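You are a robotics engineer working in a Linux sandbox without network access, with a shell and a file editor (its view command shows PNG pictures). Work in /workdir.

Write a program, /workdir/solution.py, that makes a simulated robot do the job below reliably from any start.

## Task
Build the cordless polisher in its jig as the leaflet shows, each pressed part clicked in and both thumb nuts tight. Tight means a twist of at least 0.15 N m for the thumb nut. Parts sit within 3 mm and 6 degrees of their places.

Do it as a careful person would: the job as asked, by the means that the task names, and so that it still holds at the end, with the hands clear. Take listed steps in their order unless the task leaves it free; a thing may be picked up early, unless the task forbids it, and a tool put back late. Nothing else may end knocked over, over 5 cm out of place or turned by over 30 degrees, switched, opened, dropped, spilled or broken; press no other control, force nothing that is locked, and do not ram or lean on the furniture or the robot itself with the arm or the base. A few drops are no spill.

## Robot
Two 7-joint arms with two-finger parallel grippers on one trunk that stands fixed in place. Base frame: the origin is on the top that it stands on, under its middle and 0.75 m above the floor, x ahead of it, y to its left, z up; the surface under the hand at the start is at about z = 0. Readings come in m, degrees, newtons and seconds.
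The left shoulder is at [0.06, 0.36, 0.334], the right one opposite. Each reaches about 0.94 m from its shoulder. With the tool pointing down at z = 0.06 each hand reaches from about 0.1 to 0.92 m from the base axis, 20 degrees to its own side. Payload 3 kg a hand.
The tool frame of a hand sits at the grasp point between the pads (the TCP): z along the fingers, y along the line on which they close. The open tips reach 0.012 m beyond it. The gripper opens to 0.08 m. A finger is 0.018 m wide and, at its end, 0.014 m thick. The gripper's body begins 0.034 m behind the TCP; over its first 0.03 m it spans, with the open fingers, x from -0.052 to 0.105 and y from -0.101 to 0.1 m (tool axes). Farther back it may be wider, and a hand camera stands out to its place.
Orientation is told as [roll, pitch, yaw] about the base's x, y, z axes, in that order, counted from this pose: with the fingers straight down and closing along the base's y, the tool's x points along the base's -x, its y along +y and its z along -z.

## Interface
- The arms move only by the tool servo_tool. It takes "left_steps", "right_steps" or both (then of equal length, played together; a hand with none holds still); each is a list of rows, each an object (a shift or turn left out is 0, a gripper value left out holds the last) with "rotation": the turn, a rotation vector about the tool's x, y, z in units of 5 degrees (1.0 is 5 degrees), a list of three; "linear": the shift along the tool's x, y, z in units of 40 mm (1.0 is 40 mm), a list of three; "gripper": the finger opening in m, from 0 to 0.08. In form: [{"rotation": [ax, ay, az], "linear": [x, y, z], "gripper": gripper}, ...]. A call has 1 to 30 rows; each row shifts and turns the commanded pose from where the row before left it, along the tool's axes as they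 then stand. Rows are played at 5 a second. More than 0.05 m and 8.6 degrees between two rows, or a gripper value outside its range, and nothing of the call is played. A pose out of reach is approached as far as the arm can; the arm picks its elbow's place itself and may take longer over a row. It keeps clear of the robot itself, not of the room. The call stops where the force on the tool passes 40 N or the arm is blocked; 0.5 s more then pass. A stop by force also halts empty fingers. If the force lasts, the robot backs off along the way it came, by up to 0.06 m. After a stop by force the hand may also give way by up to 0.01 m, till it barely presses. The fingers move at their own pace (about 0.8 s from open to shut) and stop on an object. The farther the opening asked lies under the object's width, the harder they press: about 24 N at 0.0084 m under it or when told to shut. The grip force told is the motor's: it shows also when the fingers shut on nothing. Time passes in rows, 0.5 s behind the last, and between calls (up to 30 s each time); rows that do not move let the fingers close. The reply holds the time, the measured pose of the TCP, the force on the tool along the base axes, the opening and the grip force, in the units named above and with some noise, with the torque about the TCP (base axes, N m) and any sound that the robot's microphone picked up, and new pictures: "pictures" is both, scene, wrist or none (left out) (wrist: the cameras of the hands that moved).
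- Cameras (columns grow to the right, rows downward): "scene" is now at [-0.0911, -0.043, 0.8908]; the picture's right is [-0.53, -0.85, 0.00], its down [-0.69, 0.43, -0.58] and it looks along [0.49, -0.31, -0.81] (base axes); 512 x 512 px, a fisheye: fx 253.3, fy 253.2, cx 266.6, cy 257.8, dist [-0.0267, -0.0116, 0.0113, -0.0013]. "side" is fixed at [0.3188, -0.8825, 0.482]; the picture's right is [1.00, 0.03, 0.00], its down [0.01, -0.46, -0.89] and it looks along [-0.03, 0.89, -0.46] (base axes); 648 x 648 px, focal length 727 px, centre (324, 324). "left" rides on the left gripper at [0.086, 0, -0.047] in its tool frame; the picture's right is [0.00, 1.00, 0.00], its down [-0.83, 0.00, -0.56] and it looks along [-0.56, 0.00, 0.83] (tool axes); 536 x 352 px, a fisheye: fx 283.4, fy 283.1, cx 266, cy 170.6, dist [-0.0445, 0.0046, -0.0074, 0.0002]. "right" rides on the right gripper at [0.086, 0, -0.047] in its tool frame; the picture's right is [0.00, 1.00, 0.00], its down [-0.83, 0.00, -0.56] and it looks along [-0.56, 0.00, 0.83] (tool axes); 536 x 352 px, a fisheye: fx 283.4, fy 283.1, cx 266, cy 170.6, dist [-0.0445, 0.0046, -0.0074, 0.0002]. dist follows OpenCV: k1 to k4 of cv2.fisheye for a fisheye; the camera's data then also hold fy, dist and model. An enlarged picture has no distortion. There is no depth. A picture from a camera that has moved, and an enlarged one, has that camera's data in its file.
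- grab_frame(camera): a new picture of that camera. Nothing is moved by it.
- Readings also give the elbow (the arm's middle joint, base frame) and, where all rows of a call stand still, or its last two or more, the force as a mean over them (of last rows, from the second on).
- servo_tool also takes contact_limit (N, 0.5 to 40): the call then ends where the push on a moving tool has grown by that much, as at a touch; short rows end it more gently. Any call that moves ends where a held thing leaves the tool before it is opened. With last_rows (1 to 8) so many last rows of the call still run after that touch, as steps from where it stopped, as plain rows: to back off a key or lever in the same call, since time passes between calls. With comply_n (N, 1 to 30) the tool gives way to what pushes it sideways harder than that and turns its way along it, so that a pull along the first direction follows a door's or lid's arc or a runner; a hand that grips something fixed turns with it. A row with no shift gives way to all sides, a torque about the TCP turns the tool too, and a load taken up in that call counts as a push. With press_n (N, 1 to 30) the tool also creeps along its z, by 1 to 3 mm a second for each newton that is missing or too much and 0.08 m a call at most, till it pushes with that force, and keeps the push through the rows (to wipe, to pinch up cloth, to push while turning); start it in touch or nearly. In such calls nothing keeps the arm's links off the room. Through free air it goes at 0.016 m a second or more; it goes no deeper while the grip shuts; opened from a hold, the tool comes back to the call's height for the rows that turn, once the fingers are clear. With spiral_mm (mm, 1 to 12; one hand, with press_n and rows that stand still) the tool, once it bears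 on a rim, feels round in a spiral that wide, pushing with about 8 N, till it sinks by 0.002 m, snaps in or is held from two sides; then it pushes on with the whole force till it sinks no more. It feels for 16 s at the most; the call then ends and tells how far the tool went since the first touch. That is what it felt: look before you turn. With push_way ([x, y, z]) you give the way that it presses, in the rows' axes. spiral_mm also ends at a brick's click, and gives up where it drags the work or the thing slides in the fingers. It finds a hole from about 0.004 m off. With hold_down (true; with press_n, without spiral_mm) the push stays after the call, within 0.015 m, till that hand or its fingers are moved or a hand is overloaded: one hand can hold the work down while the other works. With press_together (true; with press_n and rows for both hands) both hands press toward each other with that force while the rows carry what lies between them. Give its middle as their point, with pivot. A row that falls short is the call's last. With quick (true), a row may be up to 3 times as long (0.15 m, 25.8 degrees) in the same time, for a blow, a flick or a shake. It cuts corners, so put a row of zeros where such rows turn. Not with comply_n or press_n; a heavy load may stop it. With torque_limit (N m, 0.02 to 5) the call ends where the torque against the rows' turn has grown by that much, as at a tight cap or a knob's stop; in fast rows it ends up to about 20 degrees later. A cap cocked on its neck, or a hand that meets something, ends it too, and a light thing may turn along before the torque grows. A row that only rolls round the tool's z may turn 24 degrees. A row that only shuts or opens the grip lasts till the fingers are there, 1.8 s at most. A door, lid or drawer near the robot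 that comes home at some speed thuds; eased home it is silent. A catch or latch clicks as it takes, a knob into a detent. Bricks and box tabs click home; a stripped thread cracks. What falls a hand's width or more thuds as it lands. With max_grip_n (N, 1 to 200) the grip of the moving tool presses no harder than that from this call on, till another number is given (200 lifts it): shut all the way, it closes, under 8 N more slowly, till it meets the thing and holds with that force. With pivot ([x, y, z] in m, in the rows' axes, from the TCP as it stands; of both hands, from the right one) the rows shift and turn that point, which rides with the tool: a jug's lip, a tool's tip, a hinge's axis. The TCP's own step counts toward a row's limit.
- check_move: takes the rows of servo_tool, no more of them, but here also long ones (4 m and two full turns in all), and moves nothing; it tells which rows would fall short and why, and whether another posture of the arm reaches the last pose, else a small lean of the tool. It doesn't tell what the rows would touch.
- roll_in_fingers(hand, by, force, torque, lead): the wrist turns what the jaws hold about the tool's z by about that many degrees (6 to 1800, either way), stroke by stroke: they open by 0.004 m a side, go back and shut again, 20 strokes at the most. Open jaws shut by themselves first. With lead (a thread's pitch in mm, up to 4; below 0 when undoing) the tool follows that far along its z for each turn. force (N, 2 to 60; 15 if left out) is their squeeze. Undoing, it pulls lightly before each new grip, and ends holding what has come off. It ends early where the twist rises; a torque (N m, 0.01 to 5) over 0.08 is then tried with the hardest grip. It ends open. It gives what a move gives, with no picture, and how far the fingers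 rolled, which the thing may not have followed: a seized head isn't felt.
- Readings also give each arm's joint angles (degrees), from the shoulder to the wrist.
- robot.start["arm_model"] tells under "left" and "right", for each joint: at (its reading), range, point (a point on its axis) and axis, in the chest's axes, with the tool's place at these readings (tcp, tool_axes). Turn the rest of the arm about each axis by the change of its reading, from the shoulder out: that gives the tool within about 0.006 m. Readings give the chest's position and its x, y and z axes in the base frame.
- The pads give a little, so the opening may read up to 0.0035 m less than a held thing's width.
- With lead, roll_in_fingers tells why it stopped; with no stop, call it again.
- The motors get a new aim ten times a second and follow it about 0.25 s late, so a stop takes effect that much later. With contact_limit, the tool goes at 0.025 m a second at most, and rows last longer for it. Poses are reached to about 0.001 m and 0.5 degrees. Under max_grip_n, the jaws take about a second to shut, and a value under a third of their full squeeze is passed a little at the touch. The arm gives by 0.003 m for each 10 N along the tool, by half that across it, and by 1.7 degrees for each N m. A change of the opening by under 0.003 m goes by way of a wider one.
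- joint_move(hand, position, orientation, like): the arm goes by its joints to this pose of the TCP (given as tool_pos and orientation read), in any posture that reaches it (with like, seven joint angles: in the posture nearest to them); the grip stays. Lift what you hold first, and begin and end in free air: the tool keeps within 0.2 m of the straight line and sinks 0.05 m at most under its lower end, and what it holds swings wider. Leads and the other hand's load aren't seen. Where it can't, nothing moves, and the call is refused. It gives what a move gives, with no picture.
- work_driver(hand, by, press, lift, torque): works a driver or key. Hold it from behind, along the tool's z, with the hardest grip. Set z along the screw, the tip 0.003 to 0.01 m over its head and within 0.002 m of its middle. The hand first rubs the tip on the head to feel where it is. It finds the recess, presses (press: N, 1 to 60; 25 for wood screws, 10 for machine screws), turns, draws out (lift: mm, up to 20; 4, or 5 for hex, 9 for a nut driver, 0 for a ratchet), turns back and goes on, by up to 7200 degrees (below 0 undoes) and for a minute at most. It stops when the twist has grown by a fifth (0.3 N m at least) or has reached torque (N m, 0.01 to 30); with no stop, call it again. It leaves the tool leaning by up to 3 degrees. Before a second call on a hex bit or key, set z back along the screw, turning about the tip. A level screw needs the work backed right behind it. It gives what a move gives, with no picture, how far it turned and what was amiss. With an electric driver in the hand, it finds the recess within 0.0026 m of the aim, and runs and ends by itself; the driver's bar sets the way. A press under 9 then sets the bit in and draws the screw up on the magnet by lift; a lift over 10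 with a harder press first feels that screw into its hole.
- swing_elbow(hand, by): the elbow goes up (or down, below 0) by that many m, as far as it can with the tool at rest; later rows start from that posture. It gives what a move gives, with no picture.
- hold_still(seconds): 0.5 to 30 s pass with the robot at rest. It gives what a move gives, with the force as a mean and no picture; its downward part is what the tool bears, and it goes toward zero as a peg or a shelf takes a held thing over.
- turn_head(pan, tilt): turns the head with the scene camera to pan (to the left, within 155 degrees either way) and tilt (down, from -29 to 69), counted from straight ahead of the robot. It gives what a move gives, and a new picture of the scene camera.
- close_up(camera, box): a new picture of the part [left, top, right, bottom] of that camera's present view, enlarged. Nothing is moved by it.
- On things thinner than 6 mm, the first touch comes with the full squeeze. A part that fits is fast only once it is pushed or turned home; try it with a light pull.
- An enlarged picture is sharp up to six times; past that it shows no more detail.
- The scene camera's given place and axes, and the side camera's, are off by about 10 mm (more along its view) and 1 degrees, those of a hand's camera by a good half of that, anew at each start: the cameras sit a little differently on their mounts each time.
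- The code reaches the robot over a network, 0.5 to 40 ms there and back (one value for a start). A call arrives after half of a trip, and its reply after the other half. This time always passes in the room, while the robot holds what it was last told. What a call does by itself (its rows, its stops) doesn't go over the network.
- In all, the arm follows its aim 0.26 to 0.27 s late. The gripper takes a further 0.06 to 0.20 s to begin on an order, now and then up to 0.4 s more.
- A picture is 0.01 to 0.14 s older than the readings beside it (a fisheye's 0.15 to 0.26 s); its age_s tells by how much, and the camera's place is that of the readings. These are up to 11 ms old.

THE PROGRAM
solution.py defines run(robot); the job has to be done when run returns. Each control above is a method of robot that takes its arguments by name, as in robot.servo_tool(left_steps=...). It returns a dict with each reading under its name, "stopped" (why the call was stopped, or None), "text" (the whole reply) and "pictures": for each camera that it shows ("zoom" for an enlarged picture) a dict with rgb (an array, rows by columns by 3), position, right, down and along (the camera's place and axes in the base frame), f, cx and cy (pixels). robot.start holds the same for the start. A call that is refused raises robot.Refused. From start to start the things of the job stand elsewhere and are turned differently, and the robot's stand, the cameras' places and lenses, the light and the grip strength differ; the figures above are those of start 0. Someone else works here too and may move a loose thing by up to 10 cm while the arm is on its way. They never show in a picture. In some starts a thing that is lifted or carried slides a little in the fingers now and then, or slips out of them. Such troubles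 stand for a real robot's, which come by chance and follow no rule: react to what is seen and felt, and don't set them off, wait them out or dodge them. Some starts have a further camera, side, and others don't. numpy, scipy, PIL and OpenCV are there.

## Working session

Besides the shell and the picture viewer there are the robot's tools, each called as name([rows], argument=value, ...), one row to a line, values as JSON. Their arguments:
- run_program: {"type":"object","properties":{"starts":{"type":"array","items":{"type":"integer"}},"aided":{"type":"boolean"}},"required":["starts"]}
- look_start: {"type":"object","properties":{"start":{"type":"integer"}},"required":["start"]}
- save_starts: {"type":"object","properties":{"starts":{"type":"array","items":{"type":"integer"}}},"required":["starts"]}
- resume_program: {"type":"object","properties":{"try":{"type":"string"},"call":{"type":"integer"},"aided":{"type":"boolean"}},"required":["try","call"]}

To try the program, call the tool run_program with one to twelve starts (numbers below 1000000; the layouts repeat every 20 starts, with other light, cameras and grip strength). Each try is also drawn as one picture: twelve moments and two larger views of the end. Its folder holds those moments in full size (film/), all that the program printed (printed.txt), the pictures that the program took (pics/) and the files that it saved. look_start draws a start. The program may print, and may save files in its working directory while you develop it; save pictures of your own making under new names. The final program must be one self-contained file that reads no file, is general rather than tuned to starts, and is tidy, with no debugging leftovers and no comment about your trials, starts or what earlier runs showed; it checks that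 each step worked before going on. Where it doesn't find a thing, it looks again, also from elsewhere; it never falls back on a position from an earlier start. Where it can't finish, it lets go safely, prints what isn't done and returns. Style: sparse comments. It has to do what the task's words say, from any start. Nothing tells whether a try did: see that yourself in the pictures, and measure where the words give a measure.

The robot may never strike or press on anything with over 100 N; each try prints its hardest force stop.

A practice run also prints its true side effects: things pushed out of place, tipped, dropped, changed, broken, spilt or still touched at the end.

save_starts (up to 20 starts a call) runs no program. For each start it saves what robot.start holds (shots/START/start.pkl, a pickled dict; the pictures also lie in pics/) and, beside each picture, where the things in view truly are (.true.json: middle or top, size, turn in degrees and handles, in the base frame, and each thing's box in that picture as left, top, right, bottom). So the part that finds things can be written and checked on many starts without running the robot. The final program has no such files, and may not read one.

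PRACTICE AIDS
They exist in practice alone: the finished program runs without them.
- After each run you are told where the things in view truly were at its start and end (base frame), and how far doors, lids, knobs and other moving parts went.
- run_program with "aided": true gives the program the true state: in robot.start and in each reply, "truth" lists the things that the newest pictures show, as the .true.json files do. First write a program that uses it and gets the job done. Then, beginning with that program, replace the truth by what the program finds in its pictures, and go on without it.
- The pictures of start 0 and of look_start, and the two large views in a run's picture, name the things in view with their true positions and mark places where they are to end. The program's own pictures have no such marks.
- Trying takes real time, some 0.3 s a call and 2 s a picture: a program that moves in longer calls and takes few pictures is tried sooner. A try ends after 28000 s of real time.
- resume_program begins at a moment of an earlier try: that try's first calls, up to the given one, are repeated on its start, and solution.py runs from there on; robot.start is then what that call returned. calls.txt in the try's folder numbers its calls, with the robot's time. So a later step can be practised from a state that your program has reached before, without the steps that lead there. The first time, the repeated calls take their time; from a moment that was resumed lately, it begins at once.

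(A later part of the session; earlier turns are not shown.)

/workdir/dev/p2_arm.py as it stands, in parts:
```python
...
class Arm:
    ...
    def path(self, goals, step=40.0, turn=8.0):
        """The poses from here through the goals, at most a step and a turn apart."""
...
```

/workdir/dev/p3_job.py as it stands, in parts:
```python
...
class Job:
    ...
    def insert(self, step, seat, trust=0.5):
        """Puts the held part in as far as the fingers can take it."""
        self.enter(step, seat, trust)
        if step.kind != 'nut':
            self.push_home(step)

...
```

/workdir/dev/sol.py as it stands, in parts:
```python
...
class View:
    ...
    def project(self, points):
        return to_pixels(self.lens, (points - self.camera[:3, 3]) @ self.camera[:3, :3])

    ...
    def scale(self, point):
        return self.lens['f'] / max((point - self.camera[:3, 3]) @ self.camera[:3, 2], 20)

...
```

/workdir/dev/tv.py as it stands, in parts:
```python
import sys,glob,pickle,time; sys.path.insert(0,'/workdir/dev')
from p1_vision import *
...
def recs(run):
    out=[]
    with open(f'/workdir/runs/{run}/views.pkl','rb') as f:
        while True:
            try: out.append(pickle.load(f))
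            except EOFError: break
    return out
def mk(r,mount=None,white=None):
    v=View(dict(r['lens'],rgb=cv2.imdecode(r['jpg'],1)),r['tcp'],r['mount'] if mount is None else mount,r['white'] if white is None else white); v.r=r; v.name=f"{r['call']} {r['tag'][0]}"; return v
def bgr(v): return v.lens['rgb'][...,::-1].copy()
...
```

```bash
cd /workdir; grep -H LAND runs/032_start*/log.txt | sed 's/runs.032_start//; s/.log.txt: *[0-9]* LAND//' | awk '{print $2, $0}' | sort -s -k1,1 | cut -d' ' -f2- | sed 's/  */ /g; s/\. / /g; s/\.\]/]/g' | python -c "
import sys,re
for l in sys.stdin:
    l=re.sub(r'(\d)\.\d+',r'\1',l.strip()); l=re.sub(r' \[0, 0, 0\]$','',l); print(l)
" | awk '{printf "%s%s", $0, (NR%2?"   ||   ":"\n")}'
```

```text
1 battery [289 51 48] from [ 9 62] h 57 yaw -98 tilt 6   ||   12 battery [343 80 16] from [62 51] h 75 yaw -11 tilt 0
12 battery [339 52 16] from [7 4] h 66 yaw -43 tilt 0   ||   12 battery [335 43 22] from [ 9 23] h 81 yaw -55 tilt 24
2 battery [ 272 -109 20] from [ 0 -1] h 24 yaw -90 tilt 0   ||   4 battery [335 77 16] from [55 68] h 60 yaw -70 tilt 180
9 battery [294 224 16] from [ 4 42] h 49 yaw -90 tilt 0   ||   9 battery [ 271 -108 20] from [-2 -0] h 22 yaw -90 tilt 0
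1 bush [239 187 12] from [-11 38] h 27 yaw -104 tilt 0   ||   1 bush [268 96 23] from [-3 16] h 76 yaw -123 tilt 45
12 bush [228 212 12] from [-15 45] h 22 yaw -110 tilt 0   ||   12 bush [275 171 14] from [ 3 91] h 75 yaw 108 tilt 90
2 bush [256 127 12] from [-6 13] h 69 yaw -136 tilt 0   ||   2 bush [253 127 12] from [-18 46] h 75 yaw -155 tilt 0
2 bush [273 164 14] from [ 2 84] h 76 yaw 67 tilt 90   ||   4 bush [237 181 12] from [-18 53] h 24 yaw -123 tilt 0
4 bush [270 151 12] from [10 36] h 24 yaw -75 tilt 180   ||   9 bush [242 175 12] from [-13 41] h 25 yaw -116 tilt 0
10 button [ 194 -134 14] from [-77 -77] h 59 yaw -146 tilt 86   ||   11 button [259 -70 49] from [-13 -12] h 58 yaw -27 tilt 0
12 button [ 221 -122 12] from [-12 -27] h 34 yaw -91 tilt 0   ||   12 button [265 -77 24] from [ -8 -20] h 59 yaw 8 tilt 119
2 button [ 226 -102 12] from [-14 -13] h 33 yaw -69 tilt 0   ||   3 button [201 -81 12] from [-24 -5] h 50 yaw -71 tilt 0
5 button [214 -94 12] from [-38 -17] h 55 yaw -123 tilt 180   ||   6 button [204 -87 14] from [-62 -22] h 60 yaw 71 tilt 90
7 button [ 211 -126 12] from [-18 -23] h 49 yaw -90 tilt 0   ||   7 button [262 -68 49] from [-8 -9] h 60 yaw -25 tilt 0
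8 button [260 -68 49] from [-4 -5] h 59 yaw -29 tilt 0   ||   1 lid [ 309 -273 25] from [ 5 -39] h 58 yaw -90 tilt 5
12 lid [ 289 -154 37] from [ 4 -49] h 63 yaw -91 tilt 25   ||   2 lid [286 -42 46] from [ 13 -11] h 52 yaw -91 tilt 27
4 lid [ 313 -319 18] from [ 7 -49] h 58 yaw -90 tilt 0   ||   4 lid [ 284 -119 41] from [ 6 -51] h 58 yaw -92 tilt 25
9 lid [ 289 -176 36] from [ 3 -45] h 63 yaw -90 tilt 24   ||   1 motor [273 38 24] from [0 5] h 24 yaw -85 tilt 9
12 motor [226 283 17] from [-10 58] h 22 yaw -90 tilt 0   ||   12 motor [263 134 20] from [ 3 42 ] h 80 yaw -156 tilt 126
2 motor [279 157 20] from [26 21] h 61 yaw -99 tilt 122   ||   4 motor [270 39 25] from [-0 6] h 23 yaw -83 tilt 10
9 motor [238 228 17] from [-9 60] h 29 yaw -90 tilt 0   ||   9 motor [269 147 20] from [14 19 ] h 76 yaw -105 tilt 53
1 nut [ 213 -165 12] from [-29 -26] h 40 yaw -100 tilt 180   ||   10 nut [ 231 -198 12] from [ -3 -22] h 49 yaw -76 tilt 0
10 nut [216 -92 12] from [-44 -29] h 59 yaw -150 tilt 180   ||   11 nut [256 -76 49] from [ -6 -32] h 57 yaw 7 tilt 0
12 nut [266 -94 19] from [ 10 -27] h 57 yaw -90 tilt 90   ||   2 nut [251 -48 24] from [-15 -15] h 61 yaw 149 tilt 126
3 nut [ 211 -121 15] from [-39 -11] h 49 yaw -167 tilt 90   ||   4 nut [ 234 -175 12] from [ -5 -28] h 50 yaw -70 tilt 0
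5 nut [ 231 -187 12] from [ -4 -22] h 55 yaw -66 tilt 0   ||   5 nut [274 -10 52] from [ 2 -10] h 62 yaw -15 tilt 90
7 nut [258 -24 52] from [-14 -24] h 60 yaw 93 tilt 90   ||   8 nut [ 229 -168 12] from [-14 -34] h 50 yaw -102 tilt 180
9 nut [ 202 -141 15] from [-50 -52] h 38 yaw 17 tilt 90   ||   1 pad [ 239 -322 17] from [ -5 -50] h 22 yaw -78 tilt 0
1 pad [ 245 -263 17] from [ -2 -46] h 38 yaw -74 tilt 0   ||   1 pad [ 251 -124 44] from [ -8 -42] h 54 yaw -63 tilt 42
10 pad [270 45 54] from [ -2 -34] h 92 yaw -36 tilt 0   ||   11 pad [268 28 61] from [ -4 -31] h 91 yaw -38 tilt 17
12 pad [ 253 -100 46] from [ -9 -43] h 71 yaw -50 tilt 26   ||   2 pad [ 223 -234 17] from [ -32 -117] h 68 yaw 27 tilt 180
3 pad [ 252 -199 23] from [ -1 -43] h 72 yaw -63 tilt 16   ||   5 pad [ 181 -136 16] from [-75 -40] h 70 yaw -131 tilt 169
6 pad [ 239 -286 17] from [ -6 -51] h 32 yaw -75 tilt 0   ||   6 pad [162 1 11] from [-106 -39] h 73 yaw 145 tilt 180
7 pad [258 -91 54] from [ -5 -52] h 80 yaw -52 tilt 0   ||   7 pad [108 104 27] from [-165 24] h 88 yaw -42 tilt 83
8 pad [269 62 77] from [ -2 -18] h 90 yaw -37 tilt 16   ||   9 pad [ 246 -229 17] from [ -1 -34] h 68 yaw -68 tilt 0
9 pad [262 -56 36] from [ -3 -39] h 61 yaw -49 tilt 22   ||   1 plate [262 -38 31] from [ -1 -39] h 64 yaw -1 tilt 0
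1 plate [263 -31 30] from [ -3 -51] h 65 yaw -6 tilt 19   ||   11 plate [ 242 -225 20] from [ -2 -34] h 63 yaw -77 tilt 0
11 plate [256 -76 57] from [ -7 -57] h 62 yaw -43 tilt 0   ||   11 plate [197 -6 19] from [-68 -45] h 74 yaw -142 tilt 150
12 plate [ 228 -133 23] from [-29 -78] h 62 yaw -70 tilt 45   ||   2 plate [275 43 27] from [ 4 -36] h 75 yaw -51 tilt 25
3 plate [266 22 57] from [ -0 -39] h 75 yaw -50 tilt 0   ||   5 plate [ 228 -339 20] from [ -7 -52 ] h 16 yaw -91 tilt 0
5 plate [ 237 -280 20] from [ -0 -33] h 19 yaw -71 tilt 0   ||   5 plate [224 -19 25] from [-42 -22 ] h 67 yaw -66 tilt 55
6 plate [ 178 -123 14] from [-82 -49] h 65 yaw -122 tilt 180   ||   7 plate [409 -8 17] from [134 -86] h 77 yaw 170 tilt 47
8 plate [255 -92 56] from [ -4 -57] h 63 yaw -62 tilt 0   ||   8 plate [255 -89 56] from [ -7 -53] h 62 yaw -63 tilt 0
8 plate [257 31 56] from [-15 -49] h 74 yaw 30 tilt 155   ||   9 plate [268 50 30] from [ -4 -28] h 75 yaw -28 tilt 41
1 ring [256 172 12] from [-9 43 ] h 47 yaw -130 tilt 0   ||   1 ring [256 172 34] from [-15 91] h 76 yaw -130 tilt 0
1 ring [274 167 12] from [ 3 76] h 76 yaw -109 tilt 0   ||   10 ring [230 330 12] from [-9 51] h 30 yaw -88 tilt 0
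10 ring [242 222 18] from [-14 46] h 25 yaw -92 tilt 29   ||   11 ring [262 142 12] from [-3 23] h 73 yaw -137 tilt 0
12 ring [255 172 12] from [-7 42] h 54 yaw -137 tilt 0   ||   2 ring [235 312 12] from [-7 57] h 15 yaw -100 tilt 0
2 ring [240 265 12] from [-10 50] h 26 yaw -106 tilt 0   ||   2 ring [249 201 12] from [-11 47] h 34 yaw -116 tilt 0
3 ring [271 167 12] from [-3 88] h 78 yaw 137 tilt 180   ||   5 ring [273 80 49] from [ 2 -0] h 75 yaw -147 tilt 0
6 ring [273 238 12] from [21 39] h 24 yaw -100 tilt 180   ||   7 ring [228 353 12] from [-9 55] h 33 yaw -82 tilt 0
7 ring [254 193 12] from [-7 44] h 36 yaw -118 tilt 0   ||   7 ring [263 142 12] from [-2 24] h 75 yaw -125 tilt 0
8 ring [230 345 12] from [-16 106] h 30 yaw -97 tilt 0   ||   8 ring [266 165 12] from [-6 85] h 76 yaw 140 tilt 180
9 ring [250 214 12] from [-5 35] h 34 yaw -113 tilt 0   ||   9 ring [237 118 21] from [-30 19 ] h 76 yaw 86 tilt 90
1 speed [292 78 39] from [13 70] h 58 yaw 168 tilt 72   ||   12 speed [272 -29 33] from [-0 -0] h 24 yaw -90 tilt 0
2 speed [307 194 28] from [ 9 54] h 50 yaw -90 tilt 0   ||   2 speed [305 189 28] from [ 7 50] h 47 yaw -90 tilt 0
4 speed [275 155 15] from [-11 88] h 46 yaw 160 tilt 90   ||   9 speed [299 28 46] from [28 57] h 57 yaw -62 tilt 29
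1 spindle [215 140 16] from [-56 61] h 30 yaw -152 tilt 103   ||   12 spindle [242 135 35] from [-20 39] h 29 yaw -99 tilt 0
2 spindle [272 80 40] from [ 0 -0] h 28 yaw -121 tilt 0   ||   4 spindle [272 80 40] from [-0 -0] h 29 yaw -121 tilt 0
9 spindle [234 148 43] from [-22 36] h 25 yaw -94 tilt 0   ||   1 switch [306 257 28] from [ 5 44 ] h 55 yaw -89 tilt 0
1 switch [296 169 28] from [ 4 49] h 49 yaw -88 tilt 0   ||   1 switch [314 76 18] from [33 75] h 59 yaw 0 tilt 115
12 switch [320 120 18] from [36 60] h 73 yaw -48 tilt 90   ||   2 switch [340 110 14] from [53 32] h 73 yaw -142 tilt 90
4 switch [326 115 18] from [43 57] h 49 yaw -90 tilt 90   ||   9 switch [272 23 34] from [-4 42] h 57 yaw -90 tilt 25
10 wheel [264 -18 48] from [-8 12] h 60 yaw -11 tilt 0   ||   3 wheel [219 1 14] from [-25 -9] h 54 yaw -8 tilt 86
7 wheel [177 19 8] from [-70 10] h 65 yaw -89 tilt 86   ||   9 wheel [267 -9 18] from [-4 20] h 59 yaw -178 tilt 86
```

```bash
cd /workdir; cat dev/mont.py; cat > /tmp/d1.py <<'EOF'
import sys; sys.path.insert(0,'/workdir/dev')
from tv import *
import itertools
G=[]
for s in range(1,13):
    R=[r for r in recs(f'032_start{s}') if r['tag'] and r['tag'][0]=='data']
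    for k,g in itertools.groupby(R,key=lambda r:(r['tag'][1],tuple(r['tag'][2]))):
        g=list(g)
        for r in g: r['truth']=r['truth']
        G.append(dict(run=s,kind=k[0],c=np.array(k[1]),t=g[0]['tag'][3],recs=g))
G.sort(key=lambda g:(g['kind'],g['run']))
pickle.dump(G,open('/workdir/dev/drops.pkl','wb'))
print(len(G)); print([(i,g['kind'],g['t']['tilt'],len(g['recs'])) for i,g in enumerate(G)])
def crop(v,c,rad,size=220):
    uv=v.project(c); h=rad*v.scale(c); k=size/2/h
    return cv2.warpAffine(bgr(v),np.array([[k,0,size/2-k*uv[0]],[0,k,size/2-k*uv[1]]]),(size,size),flags=cv2.INTER_CUBIC)
def sheet(ids,name):
    T=[]
    for i in ids:
        g=G[i]
        for r in (g['recs']*2)[:2]:
            im=crop(mk(r),g['c'],dict(plate=42,pad=45,battery=50,spindle=45,motor=42,switch=36,speed=38,lid=100).get(g['kind'],24))
            cv2.putText(im,f"{i} {g['kind']} {g['t']['tilt']}",(3,14),0,.5,(0,255,0),1); T.append(im)
    while len(T)%8: T.append(T[0]*0)
    cv2.imwrite(name,np.vstack([np.hstack(T[i:i+8]) for i in range(0,len(T),8)]))
small=[i for i,g in enumerate(G) if g['kind'] in('bush','button','nut','wheel','ring')]
sheet(small[:28],'/tmp/s1.png'); rest=small[28:]+[i for i in range(len(G)) if i not in small]
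sheet(rest[:24],'/tmp/s2.png'); sheet(rest[24:],'/tmp/s3.png')
EOF
python /tmp/d1.py
```

```text
import sys,cv2,numpy as np
def mont(files,out,cols=4,size=400,labels=None):
    ims=[]
    for i,f in enumerate(files):
        im=cv2.imread(f) if isinstance(f,str) else f
        s=size/max(im.shape[:2]); im=cv2.resize(im,None,fx=s,fy=s,interpolation=cv2.INTER_AREA)
        c=np.zeros((size,size,3),'uint8'); c[:im.shape[0],:im.shape[1]]=im[:size,:size]
        t=labels[i] if labels else (f.split('/')[-1][:-4] if isinstance(f,str) else '')
        cv2.putText(c,t,(4,14),0,.45,(0,255,255),1,cv2.LINE_AA); ims.append(c)
    while len(ims)%cols: ims.append(np.zeros_like(ims[0]))
    cv2.imwrite(out,np.vstack([np.hstack(ims[i:i+cols]) for i in range(0,len(ims),cols)]))
if __name__=='__main__':
    mont(sys.argv[4:],sys.argv[1],int(sys.argv[2]),int(sys.argv[3]))
67
[(0, 'battery', 6, 4), (1, 'battery', 180, 4), (2, 'battery', 24, 4), (3, 'bush', 45, 4), (4, 'bush', 90, 4), (5, 'bush', 180, 4), (6, 'bush', 90, 4), (7, 'button', 180, 4), (8, 'button', 90, 4), (9, 'button', 86, 4), (10, 'button', 119, 4), (11, 'lid', 5, 4), (12, 'lid', 27, 4), (13, 'lid', 25, 4), (14, 'lid', 24, 4), (15, 'lid', 25, 4), (16, 'motor', 9, 4), (17, 'motor', 122, 4), (18, 'motor', 10, 4), (19, 'motor', 53, 4), (20, 'motor', 126, 4), (21, 'nut', 180, 4), (22, 'nut', 126, 4), (23, 'nut', 90, 4), (24, 'nut', 90, 4), (25, 'nut', 90, 4), (26, 'nut', 180, 4), (27, 'nut', 90, 4), (28, 'nut', 180, 4), (29, 'nut', 90, 4), (30, 'pad', 42, 4), (31, 'pad', 180, 4), (32, 'pad', 16, 4), (33, 'pad', 169, 4), (34, 'pad', 180, 4), (35, 'pad', 16, 4), (36, 'pad', 22, 4), (37, 'pad', 17, 4), (38, 'pad', 26, 4), (39, 'plate', 19, 4), (40, 'plate', 25, 4), (41, 'plate', 55, 4), (42, 'plate', 180, 4), (43, 'plate', 155, 4), (44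, 'plate', 41, 4), (45, 'plate', 150, 4), (46, 'plate', 45, 4), (47, 'ring', 0, 4), (48, 'ring', 0, 4), (49, 'ring', 180, 4), (50, 'ring', 180, 4), (51, 'ring', 0, 4), (52, 'ring', 180, 4), (53, 'ring', 90, 4), (54, 'ring', 29, 4), (55, 'speed', 72, 4), (56, 'speed', 90, 4), (57, 'speed', 29, 4), (58, 'spindle', 103, 4), (59, 'switch', 115, 4), (60, 'switch', 90, 4), (61, 'switch', 90, 4), (62, 'switch', 25, 4), (63, 'switch', 90, 4), (64, 'wheel', 86, 4), (65, 'wheel', 86, 4), (66, 'wheel', 86, 4)]
```

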